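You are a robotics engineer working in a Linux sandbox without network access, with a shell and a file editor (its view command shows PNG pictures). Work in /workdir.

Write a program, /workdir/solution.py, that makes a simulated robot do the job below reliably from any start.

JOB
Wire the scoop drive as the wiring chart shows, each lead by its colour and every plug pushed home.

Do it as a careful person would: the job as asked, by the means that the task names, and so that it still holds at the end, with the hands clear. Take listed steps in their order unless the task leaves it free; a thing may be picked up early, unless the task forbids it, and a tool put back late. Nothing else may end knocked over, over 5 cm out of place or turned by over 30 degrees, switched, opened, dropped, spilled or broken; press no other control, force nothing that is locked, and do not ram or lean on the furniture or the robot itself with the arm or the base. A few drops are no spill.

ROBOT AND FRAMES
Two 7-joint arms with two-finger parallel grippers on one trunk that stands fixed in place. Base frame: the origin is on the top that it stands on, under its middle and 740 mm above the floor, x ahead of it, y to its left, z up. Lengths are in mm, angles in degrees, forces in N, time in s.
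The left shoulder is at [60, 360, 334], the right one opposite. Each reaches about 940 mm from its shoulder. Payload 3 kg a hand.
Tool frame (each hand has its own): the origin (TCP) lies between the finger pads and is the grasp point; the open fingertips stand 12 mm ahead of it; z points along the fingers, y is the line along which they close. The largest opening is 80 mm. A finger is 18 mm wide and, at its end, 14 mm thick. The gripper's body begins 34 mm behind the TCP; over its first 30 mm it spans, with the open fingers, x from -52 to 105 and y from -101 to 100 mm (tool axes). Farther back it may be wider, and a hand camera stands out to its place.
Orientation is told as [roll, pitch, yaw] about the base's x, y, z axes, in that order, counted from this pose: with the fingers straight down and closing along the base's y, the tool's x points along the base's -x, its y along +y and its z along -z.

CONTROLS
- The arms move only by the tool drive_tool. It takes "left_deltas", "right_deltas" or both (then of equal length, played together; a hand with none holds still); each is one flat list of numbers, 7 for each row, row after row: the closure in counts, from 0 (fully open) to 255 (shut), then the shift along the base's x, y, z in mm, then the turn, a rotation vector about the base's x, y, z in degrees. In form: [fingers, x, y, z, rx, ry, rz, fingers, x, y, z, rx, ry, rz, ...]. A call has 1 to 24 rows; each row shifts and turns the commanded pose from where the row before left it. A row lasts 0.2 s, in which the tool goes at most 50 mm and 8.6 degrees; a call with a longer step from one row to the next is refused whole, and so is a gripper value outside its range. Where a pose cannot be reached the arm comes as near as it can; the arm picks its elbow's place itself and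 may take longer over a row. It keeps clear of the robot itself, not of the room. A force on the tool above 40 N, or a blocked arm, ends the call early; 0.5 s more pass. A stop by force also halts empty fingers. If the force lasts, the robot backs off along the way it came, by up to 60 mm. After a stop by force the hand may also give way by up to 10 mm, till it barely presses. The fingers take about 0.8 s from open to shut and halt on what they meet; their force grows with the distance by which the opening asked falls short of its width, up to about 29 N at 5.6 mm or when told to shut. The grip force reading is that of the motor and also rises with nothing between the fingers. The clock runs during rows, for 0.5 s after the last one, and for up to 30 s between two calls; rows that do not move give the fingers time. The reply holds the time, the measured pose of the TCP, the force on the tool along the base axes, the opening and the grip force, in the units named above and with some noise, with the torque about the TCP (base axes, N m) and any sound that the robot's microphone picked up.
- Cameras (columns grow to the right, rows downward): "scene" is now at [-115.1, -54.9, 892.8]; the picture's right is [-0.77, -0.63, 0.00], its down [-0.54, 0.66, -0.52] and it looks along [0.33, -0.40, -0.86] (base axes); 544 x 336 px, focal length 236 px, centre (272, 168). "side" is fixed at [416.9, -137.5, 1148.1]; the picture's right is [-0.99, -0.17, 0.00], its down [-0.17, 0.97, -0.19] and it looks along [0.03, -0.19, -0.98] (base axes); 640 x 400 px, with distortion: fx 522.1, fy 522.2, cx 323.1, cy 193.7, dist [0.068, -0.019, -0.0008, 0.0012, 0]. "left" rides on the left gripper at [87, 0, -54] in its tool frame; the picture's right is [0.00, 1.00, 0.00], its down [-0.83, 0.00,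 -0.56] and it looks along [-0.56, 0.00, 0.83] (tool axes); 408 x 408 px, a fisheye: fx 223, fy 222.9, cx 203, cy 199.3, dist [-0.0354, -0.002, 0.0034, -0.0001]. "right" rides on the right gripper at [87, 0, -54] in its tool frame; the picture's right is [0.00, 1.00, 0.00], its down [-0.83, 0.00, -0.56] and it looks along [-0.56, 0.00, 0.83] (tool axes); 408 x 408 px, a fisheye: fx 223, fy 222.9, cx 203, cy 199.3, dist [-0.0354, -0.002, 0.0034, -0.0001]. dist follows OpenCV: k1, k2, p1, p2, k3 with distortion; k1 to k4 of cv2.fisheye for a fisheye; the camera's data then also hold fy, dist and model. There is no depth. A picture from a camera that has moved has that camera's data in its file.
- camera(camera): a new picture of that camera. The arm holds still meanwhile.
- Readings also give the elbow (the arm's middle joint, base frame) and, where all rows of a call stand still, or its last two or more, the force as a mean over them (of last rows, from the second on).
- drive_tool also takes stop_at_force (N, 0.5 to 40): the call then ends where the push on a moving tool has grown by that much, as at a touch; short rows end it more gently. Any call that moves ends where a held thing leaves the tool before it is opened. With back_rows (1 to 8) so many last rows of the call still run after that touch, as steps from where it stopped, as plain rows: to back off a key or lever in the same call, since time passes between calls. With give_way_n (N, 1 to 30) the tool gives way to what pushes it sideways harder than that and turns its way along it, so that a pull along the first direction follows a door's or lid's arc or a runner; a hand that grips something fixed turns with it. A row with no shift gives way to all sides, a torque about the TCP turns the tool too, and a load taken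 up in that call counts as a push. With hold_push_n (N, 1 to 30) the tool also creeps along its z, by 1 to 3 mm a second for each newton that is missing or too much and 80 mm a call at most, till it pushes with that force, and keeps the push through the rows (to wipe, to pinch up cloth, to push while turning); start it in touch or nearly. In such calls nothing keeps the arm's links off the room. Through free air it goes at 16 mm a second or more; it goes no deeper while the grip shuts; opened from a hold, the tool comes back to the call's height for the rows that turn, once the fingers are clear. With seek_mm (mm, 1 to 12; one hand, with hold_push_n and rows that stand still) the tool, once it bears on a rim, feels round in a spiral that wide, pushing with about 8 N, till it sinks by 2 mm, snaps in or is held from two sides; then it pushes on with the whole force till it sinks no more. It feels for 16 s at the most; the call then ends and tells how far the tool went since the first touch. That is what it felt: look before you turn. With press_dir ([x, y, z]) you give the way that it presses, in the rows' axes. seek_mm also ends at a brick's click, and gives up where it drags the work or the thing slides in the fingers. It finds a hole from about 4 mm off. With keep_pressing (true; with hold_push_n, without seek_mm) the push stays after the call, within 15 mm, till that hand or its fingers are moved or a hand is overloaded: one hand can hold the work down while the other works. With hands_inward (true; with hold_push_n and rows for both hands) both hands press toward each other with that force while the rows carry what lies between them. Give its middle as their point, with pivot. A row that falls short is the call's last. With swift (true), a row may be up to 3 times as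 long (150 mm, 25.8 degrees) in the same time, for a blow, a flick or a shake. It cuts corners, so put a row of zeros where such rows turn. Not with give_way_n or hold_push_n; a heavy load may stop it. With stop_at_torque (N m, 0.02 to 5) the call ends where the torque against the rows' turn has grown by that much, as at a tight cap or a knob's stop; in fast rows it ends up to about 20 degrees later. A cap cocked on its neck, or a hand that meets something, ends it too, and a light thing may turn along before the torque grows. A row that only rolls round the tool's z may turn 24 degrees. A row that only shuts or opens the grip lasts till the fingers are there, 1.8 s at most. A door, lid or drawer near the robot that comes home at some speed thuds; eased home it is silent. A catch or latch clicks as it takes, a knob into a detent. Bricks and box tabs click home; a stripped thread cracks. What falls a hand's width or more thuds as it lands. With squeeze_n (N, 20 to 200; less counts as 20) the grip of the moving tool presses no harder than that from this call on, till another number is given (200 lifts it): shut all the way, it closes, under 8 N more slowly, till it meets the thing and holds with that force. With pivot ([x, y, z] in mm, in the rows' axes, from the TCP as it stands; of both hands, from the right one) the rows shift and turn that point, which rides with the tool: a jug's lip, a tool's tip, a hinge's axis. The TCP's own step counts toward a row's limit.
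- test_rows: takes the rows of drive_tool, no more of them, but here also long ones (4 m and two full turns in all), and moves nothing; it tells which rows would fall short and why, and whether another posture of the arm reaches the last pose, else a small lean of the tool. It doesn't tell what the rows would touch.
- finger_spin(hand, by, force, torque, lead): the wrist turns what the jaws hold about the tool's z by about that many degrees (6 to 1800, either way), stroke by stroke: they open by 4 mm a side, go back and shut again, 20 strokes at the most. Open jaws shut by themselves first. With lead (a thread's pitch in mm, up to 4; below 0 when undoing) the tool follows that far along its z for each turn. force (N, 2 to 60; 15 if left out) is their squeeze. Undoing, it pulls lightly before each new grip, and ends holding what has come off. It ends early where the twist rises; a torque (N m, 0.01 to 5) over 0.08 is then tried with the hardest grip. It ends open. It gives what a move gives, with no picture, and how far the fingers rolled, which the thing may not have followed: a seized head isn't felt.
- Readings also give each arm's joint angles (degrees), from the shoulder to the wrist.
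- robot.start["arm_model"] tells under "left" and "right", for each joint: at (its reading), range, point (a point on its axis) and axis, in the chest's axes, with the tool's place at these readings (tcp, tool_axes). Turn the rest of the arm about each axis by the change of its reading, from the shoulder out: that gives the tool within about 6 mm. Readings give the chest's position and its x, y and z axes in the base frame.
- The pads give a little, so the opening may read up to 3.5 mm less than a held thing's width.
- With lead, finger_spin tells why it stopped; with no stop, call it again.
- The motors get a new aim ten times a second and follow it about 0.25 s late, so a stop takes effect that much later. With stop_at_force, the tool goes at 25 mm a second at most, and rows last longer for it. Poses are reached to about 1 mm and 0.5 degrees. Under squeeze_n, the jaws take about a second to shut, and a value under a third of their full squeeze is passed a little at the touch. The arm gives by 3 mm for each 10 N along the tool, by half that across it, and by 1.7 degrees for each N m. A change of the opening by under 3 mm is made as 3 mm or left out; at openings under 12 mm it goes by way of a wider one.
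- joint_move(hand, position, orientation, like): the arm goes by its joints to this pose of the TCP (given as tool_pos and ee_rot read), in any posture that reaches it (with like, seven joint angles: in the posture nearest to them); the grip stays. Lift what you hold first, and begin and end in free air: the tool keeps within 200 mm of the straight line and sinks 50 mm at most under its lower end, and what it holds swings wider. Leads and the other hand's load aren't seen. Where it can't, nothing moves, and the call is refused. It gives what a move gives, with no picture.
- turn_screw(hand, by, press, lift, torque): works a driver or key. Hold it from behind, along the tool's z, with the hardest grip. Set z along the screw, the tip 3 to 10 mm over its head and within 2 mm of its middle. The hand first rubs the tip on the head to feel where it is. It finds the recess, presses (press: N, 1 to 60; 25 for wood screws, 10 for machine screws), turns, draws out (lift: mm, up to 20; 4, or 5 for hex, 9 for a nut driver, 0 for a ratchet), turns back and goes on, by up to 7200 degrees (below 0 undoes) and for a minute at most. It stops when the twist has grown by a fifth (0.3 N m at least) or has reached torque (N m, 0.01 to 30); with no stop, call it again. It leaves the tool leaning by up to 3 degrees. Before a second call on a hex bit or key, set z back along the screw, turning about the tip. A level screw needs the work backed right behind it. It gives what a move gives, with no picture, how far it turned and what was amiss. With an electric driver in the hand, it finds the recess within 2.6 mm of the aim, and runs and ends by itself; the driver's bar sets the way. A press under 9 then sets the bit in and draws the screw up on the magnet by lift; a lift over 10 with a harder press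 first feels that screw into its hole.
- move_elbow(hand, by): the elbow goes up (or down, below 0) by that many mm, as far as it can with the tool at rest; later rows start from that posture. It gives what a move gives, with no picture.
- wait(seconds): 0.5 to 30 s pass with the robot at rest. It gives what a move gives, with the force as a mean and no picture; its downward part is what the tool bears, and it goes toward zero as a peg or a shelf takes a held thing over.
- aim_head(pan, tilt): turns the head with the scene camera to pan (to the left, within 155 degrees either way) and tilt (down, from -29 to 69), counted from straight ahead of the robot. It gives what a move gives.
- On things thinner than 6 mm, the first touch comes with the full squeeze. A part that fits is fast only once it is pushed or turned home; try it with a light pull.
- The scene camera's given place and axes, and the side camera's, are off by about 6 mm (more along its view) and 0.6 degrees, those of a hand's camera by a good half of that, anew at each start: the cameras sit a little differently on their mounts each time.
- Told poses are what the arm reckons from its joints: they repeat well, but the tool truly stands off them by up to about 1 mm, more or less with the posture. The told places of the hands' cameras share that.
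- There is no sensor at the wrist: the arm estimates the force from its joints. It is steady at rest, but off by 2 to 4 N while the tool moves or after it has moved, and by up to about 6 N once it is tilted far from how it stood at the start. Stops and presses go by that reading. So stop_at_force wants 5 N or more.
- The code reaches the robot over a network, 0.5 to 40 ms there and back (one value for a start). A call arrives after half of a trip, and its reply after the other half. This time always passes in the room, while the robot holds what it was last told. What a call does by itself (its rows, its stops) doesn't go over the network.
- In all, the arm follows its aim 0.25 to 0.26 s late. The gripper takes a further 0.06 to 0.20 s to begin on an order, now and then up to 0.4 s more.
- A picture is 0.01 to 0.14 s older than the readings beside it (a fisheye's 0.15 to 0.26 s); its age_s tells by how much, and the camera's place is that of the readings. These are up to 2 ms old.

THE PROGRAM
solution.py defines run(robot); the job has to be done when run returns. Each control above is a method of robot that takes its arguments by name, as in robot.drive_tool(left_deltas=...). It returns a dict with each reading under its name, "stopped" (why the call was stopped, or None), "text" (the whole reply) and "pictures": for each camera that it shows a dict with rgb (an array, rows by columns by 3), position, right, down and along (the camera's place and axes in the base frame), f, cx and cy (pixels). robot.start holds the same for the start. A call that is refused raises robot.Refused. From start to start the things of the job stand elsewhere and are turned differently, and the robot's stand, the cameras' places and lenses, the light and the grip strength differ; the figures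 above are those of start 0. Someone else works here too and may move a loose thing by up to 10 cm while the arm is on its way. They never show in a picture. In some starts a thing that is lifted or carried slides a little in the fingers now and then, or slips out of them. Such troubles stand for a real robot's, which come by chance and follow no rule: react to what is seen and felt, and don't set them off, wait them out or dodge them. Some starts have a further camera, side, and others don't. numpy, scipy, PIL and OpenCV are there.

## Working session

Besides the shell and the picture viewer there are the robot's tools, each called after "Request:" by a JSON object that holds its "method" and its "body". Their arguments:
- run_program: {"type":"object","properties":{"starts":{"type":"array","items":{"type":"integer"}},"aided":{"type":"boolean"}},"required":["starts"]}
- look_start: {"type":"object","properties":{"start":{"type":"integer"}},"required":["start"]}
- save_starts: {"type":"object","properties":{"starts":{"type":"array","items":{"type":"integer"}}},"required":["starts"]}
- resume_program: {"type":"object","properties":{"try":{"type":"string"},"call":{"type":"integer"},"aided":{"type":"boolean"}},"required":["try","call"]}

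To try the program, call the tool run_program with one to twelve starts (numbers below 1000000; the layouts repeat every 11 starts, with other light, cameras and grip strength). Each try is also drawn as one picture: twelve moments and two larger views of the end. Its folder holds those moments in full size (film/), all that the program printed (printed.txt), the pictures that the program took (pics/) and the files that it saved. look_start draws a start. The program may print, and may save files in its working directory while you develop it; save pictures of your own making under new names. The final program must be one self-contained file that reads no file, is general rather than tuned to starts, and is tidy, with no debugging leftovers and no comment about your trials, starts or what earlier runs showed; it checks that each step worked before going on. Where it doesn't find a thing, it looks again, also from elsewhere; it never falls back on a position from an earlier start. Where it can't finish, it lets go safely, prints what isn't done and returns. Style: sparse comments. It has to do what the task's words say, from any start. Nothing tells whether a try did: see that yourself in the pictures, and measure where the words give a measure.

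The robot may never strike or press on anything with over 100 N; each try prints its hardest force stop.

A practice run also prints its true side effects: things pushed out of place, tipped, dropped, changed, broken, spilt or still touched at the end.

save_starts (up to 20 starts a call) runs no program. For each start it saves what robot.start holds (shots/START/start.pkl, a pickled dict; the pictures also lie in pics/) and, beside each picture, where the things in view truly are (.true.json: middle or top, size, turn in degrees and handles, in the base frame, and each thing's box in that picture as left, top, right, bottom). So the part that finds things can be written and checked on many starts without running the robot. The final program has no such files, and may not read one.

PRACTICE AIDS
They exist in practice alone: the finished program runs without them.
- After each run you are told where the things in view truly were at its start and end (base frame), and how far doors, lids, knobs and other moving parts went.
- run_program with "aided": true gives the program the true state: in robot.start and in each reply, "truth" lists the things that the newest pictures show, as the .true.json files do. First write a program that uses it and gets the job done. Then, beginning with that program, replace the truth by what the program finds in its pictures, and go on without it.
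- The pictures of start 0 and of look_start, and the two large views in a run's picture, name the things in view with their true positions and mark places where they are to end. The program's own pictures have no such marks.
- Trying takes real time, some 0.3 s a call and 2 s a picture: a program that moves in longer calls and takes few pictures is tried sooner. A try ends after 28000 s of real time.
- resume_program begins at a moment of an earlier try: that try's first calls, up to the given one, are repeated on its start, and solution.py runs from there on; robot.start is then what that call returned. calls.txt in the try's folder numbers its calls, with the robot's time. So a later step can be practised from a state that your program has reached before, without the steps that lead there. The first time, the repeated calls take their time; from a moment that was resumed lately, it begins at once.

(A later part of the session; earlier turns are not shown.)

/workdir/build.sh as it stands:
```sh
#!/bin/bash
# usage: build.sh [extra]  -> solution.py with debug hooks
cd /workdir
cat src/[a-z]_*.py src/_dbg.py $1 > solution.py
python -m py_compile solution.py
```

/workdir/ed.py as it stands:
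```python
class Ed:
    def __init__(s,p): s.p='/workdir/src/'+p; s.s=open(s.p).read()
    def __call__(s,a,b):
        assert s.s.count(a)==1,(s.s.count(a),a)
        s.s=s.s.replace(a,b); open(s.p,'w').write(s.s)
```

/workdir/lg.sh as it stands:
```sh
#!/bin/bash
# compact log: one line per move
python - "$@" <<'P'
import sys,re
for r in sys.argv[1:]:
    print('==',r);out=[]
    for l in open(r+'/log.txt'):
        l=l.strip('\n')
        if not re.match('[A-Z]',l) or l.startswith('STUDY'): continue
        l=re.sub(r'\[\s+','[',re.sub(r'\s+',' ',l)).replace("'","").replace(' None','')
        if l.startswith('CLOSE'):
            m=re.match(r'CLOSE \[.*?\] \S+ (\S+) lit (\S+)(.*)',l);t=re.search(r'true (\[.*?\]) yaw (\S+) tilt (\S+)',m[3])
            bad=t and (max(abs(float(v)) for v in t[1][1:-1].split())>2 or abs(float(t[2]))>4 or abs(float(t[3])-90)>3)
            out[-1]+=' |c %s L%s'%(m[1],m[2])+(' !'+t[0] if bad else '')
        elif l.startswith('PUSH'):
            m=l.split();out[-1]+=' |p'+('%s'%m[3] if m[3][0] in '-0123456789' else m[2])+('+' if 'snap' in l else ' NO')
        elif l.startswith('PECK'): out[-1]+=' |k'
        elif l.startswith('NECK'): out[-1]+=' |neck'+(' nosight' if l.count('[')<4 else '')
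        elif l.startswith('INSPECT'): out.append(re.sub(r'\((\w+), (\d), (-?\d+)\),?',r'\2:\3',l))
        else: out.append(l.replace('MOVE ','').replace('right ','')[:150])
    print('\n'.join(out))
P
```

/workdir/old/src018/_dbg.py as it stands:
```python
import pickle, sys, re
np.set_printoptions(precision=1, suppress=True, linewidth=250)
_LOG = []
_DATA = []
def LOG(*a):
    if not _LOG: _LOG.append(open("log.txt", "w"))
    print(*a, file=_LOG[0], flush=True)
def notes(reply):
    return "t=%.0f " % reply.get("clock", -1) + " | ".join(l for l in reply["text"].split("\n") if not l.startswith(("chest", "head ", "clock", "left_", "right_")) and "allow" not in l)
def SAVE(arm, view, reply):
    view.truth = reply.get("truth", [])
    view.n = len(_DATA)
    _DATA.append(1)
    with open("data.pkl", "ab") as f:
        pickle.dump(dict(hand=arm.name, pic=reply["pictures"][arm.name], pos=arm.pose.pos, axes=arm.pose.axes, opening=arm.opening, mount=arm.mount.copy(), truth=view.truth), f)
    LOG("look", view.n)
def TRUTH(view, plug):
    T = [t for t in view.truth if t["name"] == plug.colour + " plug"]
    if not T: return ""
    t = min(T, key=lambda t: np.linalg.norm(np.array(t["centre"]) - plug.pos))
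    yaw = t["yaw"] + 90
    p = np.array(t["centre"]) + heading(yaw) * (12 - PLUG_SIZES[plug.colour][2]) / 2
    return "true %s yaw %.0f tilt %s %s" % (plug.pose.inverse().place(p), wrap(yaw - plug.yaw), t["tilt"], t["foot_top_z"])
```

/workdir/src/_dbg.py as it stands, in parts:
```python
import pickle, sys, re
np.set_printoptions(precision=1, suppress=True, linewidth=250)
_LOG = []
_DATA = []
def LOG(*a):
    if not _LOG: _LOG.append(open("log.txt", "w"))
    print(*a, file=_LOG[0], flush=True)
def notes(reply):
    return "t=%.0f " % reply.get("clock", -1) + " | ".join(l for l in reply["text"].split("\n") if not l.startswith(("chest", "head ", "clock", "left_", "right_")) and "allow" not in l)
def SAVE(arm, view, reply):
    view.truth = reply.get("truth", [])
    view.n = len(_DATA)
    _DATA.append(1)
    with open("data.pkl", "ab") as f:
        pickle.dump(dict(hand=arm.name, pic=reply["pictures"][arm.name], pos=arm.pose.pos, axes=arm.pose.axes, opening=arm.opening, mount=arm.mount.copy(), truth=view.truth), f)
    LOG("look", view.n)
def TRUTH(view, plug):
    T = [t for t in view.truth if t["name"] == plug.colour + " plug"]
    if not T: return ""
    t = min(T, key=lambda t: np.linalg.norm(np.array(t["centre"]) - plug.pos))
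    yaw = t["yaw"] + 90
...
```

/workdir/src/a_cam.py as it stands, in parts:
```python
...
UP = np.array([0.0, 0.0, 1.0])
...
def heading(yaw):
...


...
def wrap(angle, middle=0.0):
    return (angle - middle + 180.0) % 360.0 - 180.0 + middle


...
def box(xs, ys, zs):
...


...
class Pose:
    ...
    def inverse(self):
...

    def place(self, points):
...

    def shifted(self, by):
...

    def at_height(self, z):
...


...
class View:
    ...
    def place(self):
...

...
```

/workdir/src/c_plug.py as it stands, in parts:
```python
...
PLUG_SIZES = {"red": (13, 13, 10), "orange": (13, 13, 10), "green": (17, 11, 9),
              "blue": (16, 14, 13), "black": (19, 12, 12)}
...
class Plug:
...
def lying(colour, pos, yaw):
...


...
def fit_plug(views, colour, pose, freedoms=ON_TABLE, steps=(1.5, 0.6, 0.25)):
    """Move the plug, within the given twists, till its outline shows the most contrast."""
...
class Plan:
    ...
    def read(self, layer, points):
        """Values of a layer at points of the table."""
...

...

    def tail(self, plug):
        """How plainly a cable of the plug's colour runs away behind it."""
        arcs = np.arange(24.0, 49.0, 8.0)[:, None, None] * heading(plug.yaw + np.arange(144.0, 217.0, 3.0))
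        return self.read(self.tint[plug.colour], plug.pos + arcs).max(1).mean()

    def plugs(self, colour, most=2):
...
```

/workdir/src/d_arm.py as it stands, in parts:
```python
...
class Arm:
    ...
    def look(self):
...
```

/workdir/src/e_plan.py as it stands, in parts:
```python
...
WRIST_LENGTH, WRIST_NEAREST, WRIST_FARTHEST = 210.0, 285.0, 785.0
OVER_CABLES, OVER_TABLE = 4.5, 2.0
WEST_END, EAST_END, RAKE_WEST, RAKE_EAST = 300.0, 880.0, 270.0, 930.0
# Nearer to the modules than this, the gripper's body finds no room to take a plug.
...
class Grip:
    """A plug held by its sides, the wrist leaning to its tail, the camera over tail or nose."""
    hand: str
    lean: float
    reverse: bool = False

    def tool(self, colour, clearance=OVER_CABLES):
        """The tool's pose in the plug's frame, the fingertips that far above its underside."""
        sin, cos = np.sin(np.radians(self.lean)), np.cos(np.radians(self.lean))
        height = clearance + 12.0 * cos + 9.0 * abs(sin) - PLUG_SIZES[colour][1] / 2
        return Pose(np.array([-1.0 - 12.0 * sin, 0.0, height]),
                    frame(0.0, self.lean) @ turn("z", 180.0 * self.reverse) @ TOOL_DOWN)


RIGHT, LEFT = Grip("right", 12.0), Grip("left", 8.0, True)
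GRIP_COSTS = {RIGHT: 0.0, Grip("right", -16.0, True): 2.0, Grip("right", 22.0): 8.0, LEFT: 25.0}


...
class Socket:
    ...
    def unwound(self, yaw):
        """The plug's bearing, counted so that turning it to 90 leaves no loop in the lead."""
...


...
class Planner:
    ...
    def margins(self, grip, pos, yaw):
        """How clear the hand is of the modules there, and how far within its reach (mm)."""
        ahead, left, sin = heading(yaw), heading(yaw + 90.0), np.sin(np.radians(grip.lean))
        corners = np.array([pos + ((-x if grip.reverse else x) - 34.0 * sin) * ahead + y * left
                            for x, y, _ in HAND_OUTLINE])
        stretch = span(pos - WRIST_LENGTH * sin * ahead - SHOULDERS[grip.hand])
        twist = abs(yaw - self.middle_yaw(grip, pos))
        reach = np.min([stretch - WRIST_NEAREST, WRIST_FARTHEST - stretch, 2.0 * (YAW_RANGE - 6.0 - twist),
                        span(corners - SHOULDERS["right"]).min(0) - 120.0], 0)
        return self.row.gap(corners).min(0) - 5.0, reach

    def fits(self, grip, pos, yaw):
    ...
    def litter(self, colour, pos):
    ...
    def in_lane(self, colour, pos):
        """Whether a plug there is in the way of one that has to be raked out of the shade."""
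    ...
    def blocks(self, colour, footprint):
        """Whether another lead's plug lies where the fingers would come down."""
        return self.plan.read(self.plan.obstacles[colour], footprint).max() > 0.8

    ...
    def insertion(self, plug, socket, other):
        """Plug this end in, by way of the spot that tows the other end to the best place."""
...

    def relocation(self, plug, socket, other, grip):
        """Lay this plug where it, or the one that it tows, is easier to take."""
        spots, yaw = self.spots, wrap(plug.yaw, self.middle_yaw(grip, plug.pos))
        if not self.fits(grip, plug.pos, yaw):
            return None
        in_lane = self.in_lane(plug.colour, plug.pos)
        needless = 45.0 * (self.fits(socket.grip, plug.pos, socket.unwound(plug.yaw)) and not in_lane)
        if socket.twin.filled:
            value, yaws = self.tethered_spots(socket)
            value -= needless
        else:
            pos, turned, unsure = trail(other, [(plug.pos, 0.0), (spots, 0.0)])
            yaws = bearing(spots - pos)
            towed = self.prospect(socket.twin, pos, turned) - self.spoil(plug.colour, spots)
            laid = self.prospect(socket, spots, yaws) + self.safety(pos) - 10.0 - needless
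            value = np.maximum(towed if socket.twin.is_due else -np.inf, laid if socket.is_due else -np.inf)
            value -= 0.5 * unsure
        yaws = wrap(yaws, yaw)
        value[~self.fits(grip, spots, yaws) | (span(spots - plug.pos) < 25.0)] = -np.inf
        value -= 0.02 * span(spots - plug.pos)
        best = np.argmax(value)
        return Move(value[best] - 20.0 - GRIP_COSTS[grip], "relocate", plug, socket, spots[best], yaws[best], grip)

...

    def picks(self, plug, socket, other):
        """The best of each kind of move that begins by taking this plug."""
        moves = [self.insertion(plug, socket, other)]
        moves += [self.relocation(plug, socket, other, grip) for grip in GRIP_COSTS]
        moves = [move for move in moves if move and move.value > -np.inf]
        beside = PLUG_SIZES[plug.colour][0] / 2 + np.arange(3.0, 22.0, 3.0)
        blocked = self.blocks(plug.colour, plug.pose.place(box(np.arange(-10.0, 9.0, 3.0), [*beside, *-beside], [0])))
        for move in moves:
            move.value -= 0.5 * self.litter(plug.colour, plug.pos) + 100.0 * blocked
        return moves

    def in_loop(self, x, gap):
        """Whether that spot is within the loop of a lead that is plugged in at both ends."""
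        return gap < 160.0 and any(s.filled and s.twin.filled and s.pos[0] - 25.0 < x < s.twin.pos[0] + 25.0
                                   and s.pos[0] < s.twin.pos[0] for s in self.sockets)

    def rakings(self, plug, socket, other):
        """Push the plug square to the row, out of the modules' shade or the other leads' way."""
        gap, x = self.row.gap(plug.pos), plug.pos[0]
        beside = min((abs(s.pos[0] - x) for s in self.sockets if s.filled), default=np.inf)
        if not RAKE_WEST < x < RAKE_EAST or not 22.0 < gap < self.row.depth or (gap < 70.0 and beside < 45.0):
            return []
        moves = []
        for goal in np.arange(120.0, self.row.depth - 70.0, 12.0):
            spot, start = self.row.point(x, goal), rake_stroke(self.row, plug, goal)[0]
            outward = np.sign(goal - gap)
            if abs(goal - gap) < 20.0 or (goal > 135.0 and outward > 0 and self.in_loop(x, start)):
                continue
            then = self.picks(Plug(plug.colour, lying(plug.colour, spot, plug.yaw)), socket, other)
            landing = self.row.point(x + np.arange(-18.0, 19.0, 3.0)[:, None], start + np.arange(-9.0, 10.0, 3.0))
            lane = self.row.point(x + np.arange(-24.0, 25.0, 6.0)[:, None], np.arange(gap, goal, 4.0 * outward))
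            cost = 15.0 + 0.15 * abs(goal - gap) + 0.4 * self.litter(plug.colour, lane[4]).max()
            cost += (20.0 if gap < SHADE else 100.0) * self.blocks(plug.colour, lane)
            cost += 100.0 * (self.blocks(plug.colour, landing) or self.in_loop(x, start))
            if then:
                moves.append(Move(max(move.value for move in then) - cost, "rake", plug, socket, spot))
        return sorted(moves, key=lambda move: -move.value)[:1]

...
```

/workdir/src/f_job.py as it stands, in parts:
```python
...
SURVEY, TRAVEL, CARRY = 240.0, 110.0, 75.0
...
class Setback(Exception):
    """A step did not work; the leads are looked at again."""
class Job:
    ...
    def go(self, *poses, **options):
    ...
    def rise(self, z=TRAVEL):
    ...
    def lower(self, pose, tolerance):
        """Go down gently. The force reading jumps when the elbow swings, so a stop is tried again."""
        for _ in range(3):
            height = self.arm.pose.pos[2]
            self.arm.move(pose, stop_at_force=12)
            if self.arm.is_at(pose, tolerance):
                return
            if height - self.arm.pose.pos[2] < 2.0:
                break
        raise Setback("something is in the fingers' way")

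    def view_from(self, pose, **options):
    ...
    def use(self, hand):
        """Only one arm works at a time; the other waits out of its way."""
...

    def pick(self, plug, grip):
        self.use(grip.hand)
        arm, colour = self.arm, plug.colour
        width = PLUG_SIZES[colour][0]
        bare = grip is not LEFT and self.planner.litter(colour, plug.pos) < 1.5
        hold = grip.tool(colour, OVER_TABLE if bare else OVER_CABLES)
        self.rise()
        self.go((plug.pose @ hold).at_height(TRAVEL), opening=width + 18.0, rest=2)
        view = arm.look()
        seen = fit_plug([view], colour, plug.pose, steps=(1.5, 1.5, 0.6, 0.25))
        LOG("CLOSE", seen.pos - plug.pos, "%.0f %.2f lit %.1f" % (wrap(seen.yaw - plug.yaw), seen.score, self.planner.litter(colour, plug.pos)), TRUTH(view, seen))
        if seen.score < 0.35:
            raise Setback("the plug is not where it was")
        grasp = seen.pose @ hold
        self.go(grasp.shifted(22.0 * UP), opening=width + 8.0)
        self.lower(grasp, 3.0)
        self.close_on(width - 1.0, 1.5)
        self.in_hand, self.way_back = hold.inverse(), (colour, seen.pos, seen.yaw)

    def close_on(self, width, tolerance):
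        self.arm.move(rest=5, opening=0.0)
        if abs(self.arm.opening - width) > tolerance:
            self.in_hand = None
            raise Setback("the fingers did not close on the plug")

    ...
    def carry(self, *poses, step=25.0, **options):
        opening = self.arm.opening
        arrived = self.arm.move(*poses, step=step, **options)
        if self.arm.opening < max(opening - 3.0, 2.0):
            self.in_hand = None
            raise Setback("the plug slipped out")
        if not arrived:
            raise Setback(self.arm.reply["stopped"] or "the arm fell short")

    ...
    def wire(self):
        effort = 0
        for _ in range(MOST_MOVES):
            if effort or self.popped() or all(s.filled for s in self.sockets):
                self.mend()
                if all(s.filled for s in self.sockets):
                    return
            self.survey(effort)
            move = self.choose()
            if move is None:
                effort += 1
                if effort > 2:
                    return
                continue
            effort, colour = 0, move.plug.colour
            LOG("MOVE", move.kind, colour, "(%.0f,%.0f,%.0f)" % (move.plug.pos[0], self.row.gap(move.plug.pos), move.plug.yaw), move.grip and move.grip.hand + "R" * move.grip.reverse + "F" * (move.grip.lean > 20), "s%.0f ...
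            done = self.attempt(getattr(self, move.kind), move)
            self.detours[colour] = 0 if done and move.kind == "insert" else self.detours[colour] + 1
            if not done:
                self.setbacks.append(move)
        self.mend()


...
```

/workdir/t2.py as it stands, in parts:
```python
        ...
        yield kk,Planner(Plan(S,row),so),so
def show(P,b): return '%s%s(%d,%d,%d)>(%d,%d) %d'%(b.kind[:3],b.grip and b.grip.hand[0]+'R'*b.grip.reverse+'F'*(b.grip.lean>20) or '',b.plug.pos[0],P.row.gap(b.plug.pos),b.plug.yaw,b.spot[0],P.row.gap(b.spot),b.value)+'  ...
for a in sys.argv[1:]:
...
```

Request:
{"method": "run_program", "body": {"starts": [18,4,12,14], "aided": true}}

```text
start 18: the program ran to its end; ended at 754 s after 442 calls; force stops 2, the hardest at 40 N; side effects: none; picture: runs/027_start18/film.png
truly, at the start (base frame, mm): red lead middle [355.0, -390.0, 5.0]; red plug middle [199.0, -375.0, 7.0], turned 82.0 degrees; red plug middle [510.0, -418.0, 7.0], turned -98.0 degrees; orange lead middle [341.0, -207.0, 3.0]; orange plug middle [185.0, -192.0, 7.0], turned 85.0 degrees; orange plug middle [497.0, -222.0, 7.0], turned -95.0 degrees; black lead middle [624.0, -271.0, 3.0]; black plug middle [441.0, -259.0, 6.0], turned 86.0 degrees; black plug middle [806.0, -284.0, 6.0], turned -94.0 degrees; green lead middle [657.0, -191.0, 3.0]; green plug middle [471.0, -187.0, 6.0], turned 89.0 degrees; green plug middle [844.0, -195.0, 6.0], turned -91.0 degrees; blue lead middle [494.0, -401.0, 3.0]; blue plug middle [266.0, -386.0, 7.0], turned 86.0 degrees; blue plug middle [722.0, -415.0, 7.0], turned -94.0 degrees; wiring chart middle [490.0, 34.0, 140.0], turned 0.0 degrees
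truly, at the end (base frame, mm): red lead middle [209.0, -248.0, 28.0]; red plug middle [140.0, -165.0, 35.0], turned 0.0 degrees; red plug middle [252.0, -164.0, 34.0], turned 0.0 degrees; orange lead middle [357.0, -248.0, 26.0]; orange plug middle [318.0, -164.0, 34.0], turned 0.0 degrees; orange plug middle [415.0, -164.0, 34.0], turned 0.0 degrees; black lead middle [569.0, -249.0, 17.0]; black plug middle [465.0, -163.0, 34.0], turned 0.0 degrees; black plug middle [662.0, -163.0, 34.0], turned 0.0 degrees; green lead middle [617.0, -250.0, 20.0]; green plug middle [515.0, -164.0, 34.0], turned 0.0 degrees; green plug middle [728.0, -164.0, 34.0], turned 0.0 degrees; blue lead middle [707.0, -263.0, 17.0]; blue plug middle [565.0, -162.0, 34.0], turned 0.0 degrees; blue plug middle [840.0, -162.0, 34.0], turned 0.0 degrees; wiring chart middle [490.0, 34.0, 140.0], turned 0.0 degrees
truly, parts that move: stapler arm turns from 0 (shut) to 9 (open) degrees: -0 at the start, -0 to -0 on the way, -0 at the end

start 4: the program ran to its end; ended at 647 s after 364 calls; force stops 0; side effects: none; picture: runs/027_start4/film.png
truly, at the start (base frame, mm): red lead middle [155.0, -218.0, 3.0]; red plug middle [-1.0, -204.0, 7.0], turned 85.0 degrees; red plug middle [311.0, -232.0, 7.0], turned -95.0 degrees; orange lead middle [295.0, -206.0, 3.0]; orange plug middle [140.0, -182.0, 7.0], turned 81.0 degrees; orange plug middle [450.0, -229.0, 7.0], turned -99.0 degrees; black lead middle [706.0, -210.0, 3.0]; black plug middle [524.0, -214.0, 6.0], turned 91.0 degrees; black plug middle [889.0, -206.0, 6.0], turned -89.0 degrees; green lead middle [645.0, -357.0, 4.0]; green plug middle [463.0, -321.0, 6.0], turned 80.0 degrees; green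 plug middle [825.0, -402.0, 6.0], turned -105.0 degrees; blue lead middle [444.0, -360.0, 3.0]; blue plug middle [219.0, -398.0, 7.0], turned 101.0 degrees; blue plug middle [663.0, -304.0, 7.0], turned -74.0 degrees; wiring chart middle [490.0, 34.0, 140.0], turned 0.0 degrees
truly, at the end (base frame, mm): red lead middle [206.0, -247.0, 28.0]; red plug middle [140.0, -164.0, 34.0], turned 0.0 degrees; red plug middle [252.0, -164.0, 35.0], turned 0.0 degrees; orange lead middle [358.0, -248.0, 23.0]; orange plug middle [318.0, -164.0, 34.0], turned 0.0 degrees; orange plug middle [415.0, -164.0, 34.0], turned 0.0 degrees; black lead middle [569.0, -249.0, 18.0]; black plug middle [465.0, -163.0, 34.0], turned 0.0 degrees; black plug middle [662.0, -163.0, 34.0], turned 0.0 degrees; green lead middle [616.0, -249.0, 21.0]; green plug middle [515.0, -164.0, 34.0], turned 0.0 degrees; green plug middle [728.0, -164.0, 34.0], turned 0.0 degrees; blue lead middle [706.0, -263.0, 17.0]; blue plug middle [565.0, -162.0, 34.0], turned 0.0 degrees; blue plug middle [840.0, -162.0, 34.0], turned 0.0 degrees; wiring chart middle [490.0, 34.0, 140.0], turned 0.0 degrees
truly, parts that move: stapler arm turns from 0 (shut) to 9 (open) degrees: -0 at the start, -0 to -0 on the way, -0 at the end

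start 12: the program ran to its end; ended at 633 s after 351 calls; force stops 0; side effects: none; picture: runs/027_start12/film.png
truly, at the start (base frame, mm): red lead middle [356.0, -360.0, 3.0]; red plug middle [207.0, -410.0, 7.0], turned 109.0 degrees; red plug middle [505.0, -310.0, 7.0], turned -71.0 degrees; orange lead middle [451.0, -242.0, 3.0]; orange plug middle [297.0, -274.0, 7.0], turned 102.0 degrees; orange plug middle [604.0, -211.0, 7.0], turned -78.0 degrees; black lead middle [670.0, -196.0, 3.0]; black plug middle [488.0, -211.0, 6.0], turned 95.0 degrees; black plug middle [853.0, -180.0, 6.0], turned -85.0 degrees; green lead middle [726.0, -285.0, 3.0]; green plug middle [541.0, -259.0, 6.0], turned 82.0 degrees; green plug middle [910.0, -310.0, 6.0], turned -98.0 degrees; blue lead middle [603.0, -378.0, 3.0]; blue plug middle [375.0, -398.0, 7.0], turned 95.0 degrees; blue plug middle [830.0, -358.0, 7.0], turned -85.0 degrees; wiring chart middle [512.0, 37.0, 140.0], turned 1.0 degrees
truly, at the end (base frame, mm): red lead middle [256.0, -246.0, 23.0]; red plug middle [190.0, -164.0, 34.0], turned 0.0 degrees; red plug middle [302.0, -164.0, 34.0], turned 0.0 degrees; orange lead middle [407.0, -248.0, 26.0]; orange plug middle [368.0, -164.0, 34.0], turned 0.0 degrees; orange plug middle [465.0, -164.0, 34.0], turned 0.0 degrees; black lead middle [619.0, -249.0, 18.0]; black plug middle [515.0, -163.0, 34.0], turned 0.0 degrees; black plug middle [712.0, -163.0, 34.0], turned 0.0 degrees; green lead middle [666.0, -249.0, 20.0]; green plug middle [565.0, -164.0, 34.0], turned 0.0 degrees; green plug middle [778.0, -164.0, 34.0], turned -1.0 degrees; blue lead middle [758.0, -262.0, 17.0]; blue plug middle [615.0,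 -162.0, 34.0], turned 0.0 degrees; blue plug middle [890.0, -162.0, 34.0], turned 1.0 degrees; wiring chart middle [512.0, 37.0, 140.0], turned 1.0 degrees
truly, parts that move: stapler arm turns from 0 (shut) to 9 (open) degrees: -0 at the start, -0 to -0 on the way, -0 at the end

start 14: the program ran to its end; ended at 476 s after 271 calls; force stops 0; side effects: none; picture: runs/027_start14/film.png
truly, at the start (base frame, mm): red lead middle [149.0, -214.0, 5.0]; red plug middle [-9.0, -205.0, 7.0], turned 88.0 degrees; red plug middle [305.0, -214.0, 7.0], turned -92.0 degrees; orange lead middle [276.0, -245.0, 3.0]; orange plug middle [127.0, -197.0, 7.0], turned 72.0 degrees; orange plug middle [425.0, -294.0, 7.0], turned -108.0 degrees; black lead middle [739.0, -240.0, 3.0]; black plug middle [556.0, -257.0, 6.0], turned 92.0 degrees; black plug middle [918.0, -205.0, 6.0], turned -77.0 degrees; green lead middle [601.0, -279.0, 3.0]; green plug middle [420.0, -231.0, 6.0], turned 75.0 degrees; green plug middle [781.0, -328.0, 6.0], turned -105.0 degrees; blue lead middle [429.0, -367.0, 3.0]; blue plug middle [201.0, -371.0, 7.0], turned 91.0 degrees; blue plug middle [658.0, -362.0, 7.0], turned -89.0 degrees; wiring chart middle [518.0, 38.0, 140.0], turned 0.0 degrees
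truly, at the end (base frame, mm): red lead middle [205.0, -247.0, 28.0]; red plug middle [252.0, -164.0, 35.0], turned 0.0 degrees; orange lead middle [358.0, -248.0, 23.0]; orange plug middle [318.0, -164.0, 34.0], turned 0.0 degrees; orange plug middle [415.0, -164.0, 33.0], turned 0.0 degrees; black lead middle [569.0, -249.0, 20.0]; black plug middle [465.0, -163.0, 34.0], turned 0.0 degrees; black plug middle [662.0, -163.0, 34.0], turned 0.0 degrees; green lead middle [616.0, -250.0, 23.0]; green plug middle [515.0, -164.0, 34.0], turned 0.0 degrees; green plug middle [728.0, -164.0, 34.0], turned 0.0 degrees; blue lead middle [707.0, -263.0, 19.0]; blue plug middle [565.0, -162.0, 34.0], turned 0.0 degrees; blue plug middle [840.0, -162.0, 34.0], turned 0.0 degrees; wiring chart middle [518.0, 38.0, 140.0], turned 0.0 degrees; mailer leaflet middle [490.0, 236.0, 133.0], turned -180.0 degrees
truly, parts that move: stapler arm turns from 0 (shut) to 9 (open) degrees: -0 at the start, -0 to -0 on the way, -0 at the end
```

```bash
cd /workdir; ./lg.sh runs/027_start18 runs/027_start4 runs/027_start12 runs/027_start14 | sed 's/ !true \[[^]]*\] yaw -\?[0-3] tilt 90//; s/ via / /'; grep -n "passed its limit" runs/027_start18/log.txt | cut -c1-200
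```

```text
== runs/027_start18
relocate black (443,112,178) s464 (408,168,185) v8 |c 0.81 L1.0
relocate red (510,269,-4) s251 (612,120,17) v-19 |c 0.72 L15.5
insert red (314,211,-164) leftR s138 (314,211,196) v39 -> (365,141,6) |c 0.80 L1.0 !true [3.4 -1.8 1.5] yaw -1 tilt 85 |p8.4 NO |p4.6+
insert red (370,161,13) leftR s251 (370,161,13) v7 |c 0.72 L17.6 |p2.5+
rake green (844,47,-1) s728 (844,156,0) v-69
rake green (470,39,178) s515 (470,120,0) v-62
insert black (405,170,-172) s464 (384,156,183) v39 -> (735,138,12) |c 0.83 L1.0 |p3.2+
insert black (749,135,12) s661 (749,135,12) v29 |c 0.88 L1.4 |p2.4+
insert green (819,142,-32) s728 (852,204,-12) v6 -> (502,128,170) |c 0.69 L1.9 |p2.2+
insert blue (723,266,-6) s840 (780,120,13) v28 -> (479,200,173) |c 0.74 L2.7 |p2.1+
insert blue (491,221,-177) s564 (491,221,183) v30 |c 0.67 L0.3 |p2.2+
insert green (473,118,142) s515 (473,118,142) v-99 |c 0.59 L21.5
SETBACK something is in the fingers way [476.1 -267.7 26.3] 25.0 [28. 23. -14. 142. 34. 27. -161.]
insert green (473,118,143) s515 (473,118,143) v-126 |c 0.60 L19.4
SETBACK something is in the fingers way [477.3 -267.6 26.2] 25.0 [10. 22. 2. 143. 20. 24. -151.]
relocate green (473,118,143) rightR s515 (444,180,177) v-147 |c 0.53 L16.3
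SETBACK something is in the fingers way [472.3 -264.1 22.8] 25.0 [33. 25. -25. 146. -70. 1. 118.]
insert green (473,118,143) s515 (473,118,143) v-145 |c 0.56 L18.4
SETBACK something is in the fingers way [477.3 -267.7 26.3] 25.0 [3. 22. 8. 143. 14. 23. -147.]
relocate green (473,118,143) rightF s515 (444,180,177) v-151 |c 0.59 L12.9
SETBACK something is in the fingers way [477.7 -268.4 27.1] 25.0 [17. 25. -7. 137. 30. 38. -161.]
relocate green (473,118,144) rightR s515 (444,180,177) v-185 |c 0.57 L12.2
SETBACK something is in the fingers way [472.2 -262.6 21.8] 25.1 [39. 27. -30. 146. -69. -1. 118.]
relocate orange (480,149,-27) s414 (840,204,-12) v-113 |c 0.67 L13.4
SETBACK something is in the fingers way [475.5 -293. 24.6] 21.0 [13. 24. -12. 146. -73. 1. 101.]
relocate orange (480,148,-26) rightR s414 (732,240,340) v-116 |c 0.57 L12.6
SETBACK the fingers did not close on the plug [481.3 -297.1 21.1] 16.3 [7. 24. -0. 140. 18. 30. -164.]
relocate orange (480,148,-27) rightF s414 (840,204,-12) v-122 |c 0.66 L14.4
SETBACK something is in the fingers way [472.7 -291.9 25.2] 21.1 [61. 36. -49. 155. -35. -19. 82.]
relocate orange (480,149,-27) s414 (840,204,-12) v-154 |c 0.67 L16.7
SETBACK something is in the fingers way [475. -292.4 24.4] 21.0 [21. 24. -20. 148. -63. -2. 94.]
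relocate orange (481,149,-26) rightR s414 (720,240,340) v-160 |c 0.59 L19.7
insert orange (429,129,158) s317 (348,168,158) v77 -> (532,192,-10) |c 0.65 L2.9 |p4.4+
insert orange (502,240,-30) s414 (502,240,-30) v30 |c 0.66 L0.7 |p2.9+
relocate green (465,125,154) leftR s515 (444,144,168) v-62 |c 0.74 L2.0
insert green (443,146,168) s515 (443,146,168) v97 |c 0.62 L3.8 |p3.9+
INSPECT False [1:0 1:1 1:1 1:0 1:0 1:0 1:0 1:0 1:0 1:0]
END [] t=754 stops so far: 2, the hardest at 40 N
== runs/027_start4
relocate green (463,171,170) s516 (360,120,164) v-1 |c 0.65 L3.5 !true [2.1 -0.3 0.5] yaw 1 tilt 89
rake red (310,80,-4) s252 (310,120,0) v-27
relocate red (301,123,-22) rightR s252 (683,240,341) v-21 |c 0.61 L1.4
insert red (388,147,162) leftR s141 (300,156,162) v37 -> (362,167,-3) |c 0.70 L10.9 |p3.5+
insert red (346,224,-22) leftR s252 (346,224,-22) v17 |c 0.63 L10.4 |p2.1+
rake orange (452,78,-7) s416 (451,132,0) v-24
relocate orange (433,133,-32) s416 (875,204,-12) v-5 |c 0.72 L9.5
insert orange (573,131,169) s319 (359,204,169) v37 -> (538,175,-5) |c 0.60 L0.0 !true [0.7 -0.9 2.5] yaw 1 tilt 80 |p5.6 NO |p1.2+
insert orange (550,190,-21) s416 (550,190,-21) v4 |c 0.73 L19.2 |p3.7+
rake black (526,64,-178) s466 (526,144,0) v-29
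insert black (541,148,-152) s466 (371,204,196) v2 -> (709,105,19) |c 0.79 L1.6 |p3.9+
rake black (743,78,30) s663 (743,120,0) v8
insert black (744,115,14) s663 (744,115,14) v39 |c 0.90 L1.0 |p0.9+
insert green (696,224,-2) s729 (755,240,-2) v37 -> (443,138,166) |c 0.73 L3.2 |p3.9 NO
SETBACK the fingers did not close on the plug [729.3 -173.2 42.3] 0.0 [-11. 52. 28. 94. -9. 36. -76.]
insert green (436,154,176) s516 (408,156,176) v-6 -> (741,26,47) |c 0.63 L3.2 |p3.0+
rake green (742,40,59) s729 (742,120,0) v-0
insert green (760,111,23) s729 (760,111,23) v33 |c 0.72 L6.6 |p-0.1+
insert blue (662,153,14) s841 (756,132,14) v29 -> (478,192,171) |c 0.74 L1.9 |p-0.7+
insert blue (491,220,-178) s566 (491,220,182) v29 |c 0.67 L2.9 |p2.2+
INSPECT False [1:-1 1:0 1:3 1:1 1:1 1:0 1:1 1:-1 1:1 1:0]
END [] t=647 
== runs/027_start12
relocate red (503,162,20) s300 (648,120,18) v-28 |c 0.66 L2.4
insert red (350,217,-161) leftR s188 (312,204,194) v38 -> (413,142,5) |c 0.76 L2.8 |p2.2+
rake red (428,130,8) s300 (427,168,0) v-6
insert red (427,167,-3) s300 (427,167,-4) v5 |c 0.38 L25.6 !true [1. 1.3 2.5] yaw 1 tilt 82 |p9.0 NO |p7.8 NO
SETBACK the plug did not click home [300.3 -179.6 45.1] 12.4 [-25. 21. 35. 159. -108. 2. 29.]
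rake orange (594,68,33) s464 (594,120,0) v-18
insert red (419,144,10) s300 (419,144,10) v20 |c 0.53 L21.9 !true [0.3 -1.1 3.5] yaw -1 tilt 94 |p0.9+
rake black (492,80,157) s514 (492,144,0) v-47
relocate orange (606,122,29) s464 (648,192,-10) v3 |c 0.67 L9.5
insert orange (339,143,168) s367 (339,143,168) v43 -> (585,180,-7) |c 0.66 L1.4 |p6.0 NO |p6.7+
insert orange (565,216,-16) s464 (565,216,-16) v13 |c 0.73 L13.4 |p1.4+
insert black (487,135,-179) s514 (487,135,181) v-6 -> (785,52,38) |c 0.83 L1.4 |p2.6+
rake black (790,73,33) s712 (790,120,0) v8
insert black (797,118,10) s712 (797,118,10) v40 |c 0.88 L0.3 |p0.2+
insert green (757,151,7) s778 (768,132,7) v24 -> (494,157,171) |c 0.72 L6.1 |p0.6+
insert green (490,180,-177) s564 (490,180,183) v29 |c 0.67 L2.4 |p6.2 NO |p1.7+
insert blue (827,209,6) s890 (720,156,15) v28 -> (529,206,174) |c 0.75 L1.5 |p6.7 NO |neck |k |p0.8+
insert blue (544,235,-171) s614 (544,235,189) v29 |c 0.69 L1.5 |p2.4+
INSPECT False [1:0 1:1 1:0 1:0 1:0 1:0 1:0 1:-1 1:0 1:0]
END [] t=633 
== runs/027_start14
relocate orange (425,145,-18) s415 (817,204,-11) v-1 |c 0.75 L0.7
insert red (282,128,172) leftR s140 (300,168,172) v27 -> (366,139,6) |c 0.76 L0.6 |p-0.4+
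insert red (373,141,6) leftR s252 (373,141,6) v9 |c 0.52 L16.2 !true [4.1 -0.3 2.5] yaw -1 tilt 85 |p6.0+
rake black (917,58,16) s662 (917,120,0) v-42
SETBACK the arm fell short [909.1 -175.6 113.2] 0.0 [5. 81. 13. 27. 14. 54. -96.]
rake green (421,82,165) s515 (421,120,0) v4
insert orange (316,131,158) s318 (316,131,158) v40 -> (538,178,-6) |c 0.72 L0.1 |p1.2+
insert orange (522,205,-17) s415 (522,205,-17) v23 |c 0.75 L6.6 |p3.2+
insert black (557,108,-176) s465 (385,240,184) v10 -> (712,115,17) |c 0.87 L1.6 |p1.5+
insert black (734,125,25) s662 (734,125,25) v30 |c 0.91 L0.7 |p2.0+
insert green (414,117,-179) s515 (414,117,171) v29 -> (767,177,-0) |c 0.70 L7.2 |p2.1+
insert green (792,180,3) s728 (792,180,3) v26 |c 0.77 L4.7 |p1.1+
insert blue (656,215,6) s841 (656,215,6) v29 -> (478,190,171) |c 0.79 L1.2 |p4.0+
insert blue (497,242,-171) s565 (497,242,189) v29 |c 0.76 L1.7 |p1.4+
INSPECT False [1:-1 1:-1 1:1 1:1 1:0 1:0 1:1 1:0 1:0 1:1]
END [] t=476 
408:right 3 {} [ 471.9 -262.5   22. ] [-0.1, -16.3, -36.5] 34.0 [-0.6, 0.6, -0.7] [ 39.  26. -30. 146. -68.  -1. 117.] stopped in row 1 (right hand): the force on the tool passed its limit at 40 N (th
439:right 5 {} [ 481.3 -297.1   21.1] [-0.6, -15.7, 154.5] 16.3 [1.8, 1.5, -0.7] [   7.   24.   -0.  140.   18.   30. -164.] stopped in row 1 (right hand): the force on the tool passed its limit at 40
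```

```bash
cd /workdir; python - <<'E'
from ed import Ed
rep=Ed('c_plug.py')
rep('''    def tail(self, plug):
        """How plainly a cable of the plug's colour runs away behind it."""
        arcs = np.arange(24.0, 49.0, 8.0)[:, None, None] * heading(plug.yaw + np.arange(144.0, 217.0, 3.0))
        return self.read(self.tint[plug.colour], plug.pos + arcs).max(1).mean()
''','''    def cable(self, plug, back):
        """How plainly the plug's cable shows that far behind it, and the bearing from there to the plug."""
        bends = np.arange(-36.0, 37.0, 2.0)
        tint = self.read(self.tint[plug.colour], plug.pos - back * heading(plug.yaw + bends))
        return tint.max(), plug.yaw + bends[np.argmax(tint - 0.002 * np.abs(bends))]

    def tail(self, plug):
        return np.mean([self.cable(plug, back)[0] for back in (24.0, 32.0, 40.0, 48.0)])
''')
rep=Ed('e_plan.py')
rep('''    """A plug held by its sides, the wrist leaning to its tail, the camera over tail or nose."""''',
'''    """A plug held by its sides or farther back by its cable, the camera over tail or nose."""''')
rep('''    reverse: bool = False
''','''    reverse: bool = False
    back: float = 0.0
''')
rep("return Pose(np.array([-1.0 - 12.0 * sin, 0.0, height]),","return Pose(np.array([-1.0 - self.back - 12.0 * sin, 0.0, height]),")
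rep('''GRIP_COSTS = {RIGHT: 0.0, Grip("right", -16.0, True): 2.0, Grip("right", 22.0): 8.0, LEFT: 25.0}
''','''GRIP_COSTS = {RIGHT: 0.0, Grip("right", -16.0, True): 2.0, Grip("right", 22.0): 8.0, LEFT: 25.0,
              Grip("right", 12.0, back=55.0): 30.0, Grip("right", -12.0, True, 55.0): 32.0}
''')
rep('''        corners = np.array([pos + (''','''        pos = pos - grip.back * ahead
        corners = np.array([pos + (''')
rep('''    def relocation(self, plug, socket, other, grip):''','''    def relocation(self, plug, socket, other, grip, needless):''')
rep('''        in_lane = self.in_lane(plug.colour, plug.pos)
        needless = 45.0 * (self.fits(socket.grip, plug.pos, socket.unwound(plug.yaw)) and not in_lane)
''','')
a=rep.s.index("    def picks");b=rep.s.index("    def in_loop")
rep(rep.s[a:b],'''    def is_hemmed(self, plug, grip):
        """Whether another lead's plug lies where the fingers would come down."""
        beside = (6.0 if grip.back else PLUG_SIZES[plug.colour][0] / 2) + np.arange(3.0, 22.0, 3.0)
        return self.blocks(plug.colour, plug.pose.place(box(np.arange(-10.0, 9.0, 3.0) - grip.back, [*beside, *-beside], [0])))

    def picks(self, plug, socket, other, grips=GRIP_COSTS):
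        """The best of each kind of move that begins by taking this plug."""
        colour, moves = plug.colour, [self.insertion(plug, socket, other)]
        ready = self.fits(socket.grip, plug.pos, socket.unwound(plug.yaw)) and not self.is_hemmed(plug, socket.grip)
        needless = 45.0 * (ready and not self.in_lane(colour, plug.pos))
        for grip in grips:
            yaw = self.plan.cable(plug, grip.back)[1] if grip.back else plug.yaw
            moves.append(self.relocation(Plug(colour, lying(colour, plug.pos, yaw)), socket, other, grip, needless))
        moves = [move for move in moves if move and move.value > -np.inf]
        for move in moves:
            held = move.plug.pose.place([-move.grip.back, 0.0, 0.0])
            move.value -= (1.5 if move.grip.back else 0.5) * self.litter(colour, held)
            move.value -= 100.0 * self.is_hemmed(move.plug, move.grip)
        return moves

''')
rep('''        """Whether another lead's plug lies where the fingers would come down."""
        return self.plan.read(self.plan.obstacles''','''        return self.plan.read(self.plan.obstacles''')
rep('''then = self.picks(Plug(plug.colour, lying(plug.colour, spot, plug.yaw)), socket, other)''',
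'''then = self.picks(Plug(plug.colour, lying(plug.colour, spot, plug.yaw)), socket, other, list(GRIP_COSTS)[:2])''')
rep("270.0, 930.0","270.0, 905.0")
rep=Ed('f_job.py')
a=rep.s.index("    def pick(");b=rep.s.index("    def close_on")
rep(rep.s[a:b],'''    def look_closely(self, plug, hold):
        """Find the plug again from just above it."""
        self.go((plug.pose @ hold).at_height(TRAVEL), opening=PLUG_SIZES[plug.colour][0] + 18.0, rest=2)
        view = self.arm.look()
        seen = fit_plug([view], plug.colour, plug.pose, steps=(1.5, 1.5, 0.6, 0.25))
        LOG("CLOSE", seen.pos - plug.pos, "%.0f %.2f lit %.1f" % (wrap(seen.yaw - plug.yaw), seen.score, self.planner.litter(plug.colour, plug.pos)), TRUTH(view, seen))
        if seen.score < 0.33:
            raise Setback("the plug is not where it was")
        return seen

    def pick(self, plug, grip):
        self.use(grip.hand)
        self.rise()
        colour, width = plug.colour, PLUG_SIZES[plug.colour][0]
        if grip.back:
            hold, opening, closed = grip.tool(colour, UNDER_CABLES), 20.0, (4.0, 3.0)
            self.go((plug.pose @ hold).at_height(TRAVEL), opening=opening)
        else:
            bare = grip is not LEFT and self.planner.litter(colour, plug.pos) < 1.5
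            hold, opening, closed = grip.tool(colour, OVER_TABLE if bare else OVER_CABLES), width + 8.0, (width - 1.0, 1.5)
            plug = self.look_closely(plug, hold)
        self.go((plug.pose @ hold).shifted(22.0 * UP), opening=opening)
        self.lower(plug.pose @ hold, 3.0)
        self.close_on(*closed)
        self.in_hand, self.way_back = hold.inverse(), (colour, plug.pos, plug.yaw)

''')
rep('''                break
        raise Setback("something is in the fingers' way")''','''                break
        self.arm.move(self.arm.pose.shifted(10.0 * UP))
        raise Setback("something is in the fingers' way")''')
rep("max(opening - 3.0, 2.0)","max(opening - 3.0, 0.8)")
rep('''"F" * (move.grip.lean > 20)''','''"F" * (move.grip.lean > 20) + "C" * (move.grip.back > 0)''')
rep=Ed('e_plan.py')
rep("OVER_CABLES, OVER_TABLE = 4.5, 2.0","OVER_CABLES, OVER_TABLE, UNDER_CABLES = 4.5, 2.0, 0.5")
E
sed -i "s/+'F'\*(b.grip.lean>20)/+'F'*(b.grip.lean>20)+'C'*(b.grip.back>0)/" t2.py; ./build.sh; time python t2.py 027/18:6,9,11 026/4:9,21 026/18:2,3 025/0:0,1 026/3:0 026/8:0,1 026/10:0 027/12:3
```

```text
027_start18 6 => orange relrC(480,141,-13)>(876,203) -41 || ora relrC(480,141,-13)>(876,203) -41 | bla insr(405,169,-172)>(384,156) 28 | gre insr(818,141,-32)>(864,119) -13 | blu insr(722,266,-5)>(768,119) 27
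027_start18 9 => green relrC(472,118,145)>(456,180) -36 || ora relrC(483,141,-15)>(840,216) -38 | gre relrC(472,118,145)>(456,180) -36 | blu insr(722,266,-5)>(768,119) 27
027_start18 11 => green relrC(472,117,146)>(456,180) -34 || ora relrC(484,141,-14)>(840,216) -37 | gre relrC(472,117,146)>(456,180) -34
026_start4 9 => orange relrC(550,178,-12)>(515,228) -59 || ora relrC(550,178,-12)>(515,228) -59 | bla relrF(884,195,-30)>(875,167) -11 | gre insr(824,250,-15)>(743,120) 19 | blu insr(660,153,17)>(791,192) 25
026_start4 21 => orange relrC(520,175,1)>(515,204) -21 || ora relrC(520,175,1)>(515,204) -21 | bla relrF(891,194,-2)>(851,192) -12
026_start18 2 => red relr(508,268,-5)>(612,119) -24 || red relr(508,268,-5)>(612,119) -24 | ora relr(485,159,-3)>(828,204) -131 | bla insr(439,169,179)>(439,169) 8 | gre relrC(828,131,-14)>(852,179) -39 | blu insr(721,266,-3)>(828,120) 26
026_start18 3 => red relr(508,267,-4)>(612,119) -23 || red relr(508,267,-4)>(612,119) -23 | ora relr(490,161,-18)>(828,204) -23 | bla relrC(803,145,-4)>(780,156) -30 | gre relrC(827,131,-15)>(852,179) -38 | blu insr(720,266,-3)>(816,132) 26
025_start0 0 => red rak(296,57,10)>(296,120) -28 || red rak(296,57,10)>(296,120) -28 | ora rak(396,105,-5)>(396,132) -16 | bla rak(473,46,165)>(474,119) 0 | gre insr(543,169,-178)>(432,239) 22 B | blu insr(685,269,-3)>(756,119) 28
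025_start0 1 => red relrR(298,131,-14)>(732,179) -20 || red relrR(298,131,-14)>(732,179) -20 | ora relr(392,139,9)>(732,191) 1 | bla rak(473,47,165)>(474,119) 1 | gre insr(543,169,-178)>(432,239) 22 B | blu insr(685,269,-3)>(756,119) 28
026_start3 0 => orange relr(425,144,-17)>(816,204) -2 M || red rak(303,63,-1)>(303,120) -37 | ora relr(425,144,-17)>(816,204) -2 M | bla relrR(557,107,-175)>(528,156) -4 | gre insr(782,179,-15)>(828,240) -19 | blu insr(656,213,2)>(792,144) 28
026_start8 0 => red rak(323,46,-1)>(323,144) -41 || red rak(323,46,-1)>(323,144) -41 | ora relr(396,110,9)>(876,204) -4 | bla insr(520,109,180)>(384,240) 22 | gre insr(821,240,-10)>(840,203) 24 | blu insr(700,237,-3)>(864,239) 20
026_start8 1 => red relrR(297,139,-35)>(720,192) -9 || red relrR(297,139,-35)>(720,192) -9 | ora relrR(382,164,-1)>(780,203) -2 | bla insr(520,109,180)>(384,240) 22 | gre insr(821,240,-9)>(756,144) 24 | blu insr(700,237,-4)>(864,239) 20
026_start10 0 => red rak(299,60,-4)>(299,132) -37 || red rak(299,60,-4)>(299,132) -37 | ora relr(427,152,-19)>(852,192) 0 | bla rak(770,103,0)>(771,132) -29 | gre insr(540,204,-167)>(444,228) 19 | blu insr(789,262,-5)>(840,120) 29
027_start12 3 => red rak(427,167,-3)>(427,132) -1 || red rak(427,167,-3)>(427,132) -1 | ora rak(589,69,32)>(589,120) -18 | bla rak(488,64,-173)>(488,143) -48 | gre insr(759,150,2)>(839,216) 18 B | blu insr(828,210,4)>(719,168) 26 B B
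real	1m16.255s
user	1m15.181s
sys	0m1.938s
```

```bash
cd /workdir && ls && wc -l src/*.py && cat build.sh && cat lg.sh
```

```text
__pycache__
build.sh
cam0.py
cb.py
collect.py
dev.py
ed.py
fc.py
fl.py
fl2.py
hv.py
kin0.py
lay.py
lay2.py
lg.sh
lib0.py
m180.py
mont.py
ob.py
old
pics
pp.py
runs
shots
solution.py
src
start0
t.py
t2.py
td.py
tl.py
tr.py
v
x1.py
x2.py
x3.py
x4.py
x5.py
x6.py
   23 src/_dbg.py
  186 src/a_cam.py
  175 src/b_row.py
  173 src/c_plug.py
  109 src/d_arm.py
  322 src/e_plan.py
  492 src/f_job.py
 1480 total
#!/bin/bash
# usage: build.sh [extra]  -> solution.py with debug hooks
cd /workdir
cat src/[a-z]_*.py src/_dbg.py $1 > solution.py
python -m py_compile solution.py
#!/bin/bash
# compact log: one line per move
python - "$@" <<'P'
import sys,re
for r in sys.argv[1:]:
    print('==',r);out=[]
    for l in open(r+'/log.txt'):
        l=l.strip('\n')
        if not re.match('[A-Z]',l) or l.startswith('STUDY'): continue
        l=re.sub(r'\[\s+','[',re.sub(r'\s+',' ',l)).replace("'","").replace(' None','')
        if l.startswith('CLOSE'):
            m=re.match(r'CLOSE \[.*?\] \S+ (\S+) lit (\S+)(.*)',l);t=re.search(r'true (\[.*?\]) yaw (\S+) tilt (\S+)',m[3])
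            bad=t and (max(abs(float(v)) for v in t[1][1:-1].split())>2 or abs(float(t[2]))>4 or abs(float(t[3])-90)>3)
            out[-1]+=' |c %s L%s'%(m[1],m[2])+(' !'+t[0] if bad else '')
        elif l.startswith('PUSH'):
            m=l.split();out[-1]+=' |p'+('%s'%m[3] if m[3][0] in '-0123456789' else m[2])+('+' if 'snap' in l else ' NO')
        elif l.startswith('PECK'): out[-1]+=' |k'
        elif l.startswith('NECK'): out[-1]+=' |neck'+(' nosight' if l.count('[')<4 else '')
        elif l.startswith('INSPECT'): out.append(re.sub(r'\((\w+), (\d), (-?\d+)\),?',r'\2:\3',l))
        else: out.append(l.replace('MOVE ','').replace('right ','')[:150])
    print('\n'.join(out))
P
```

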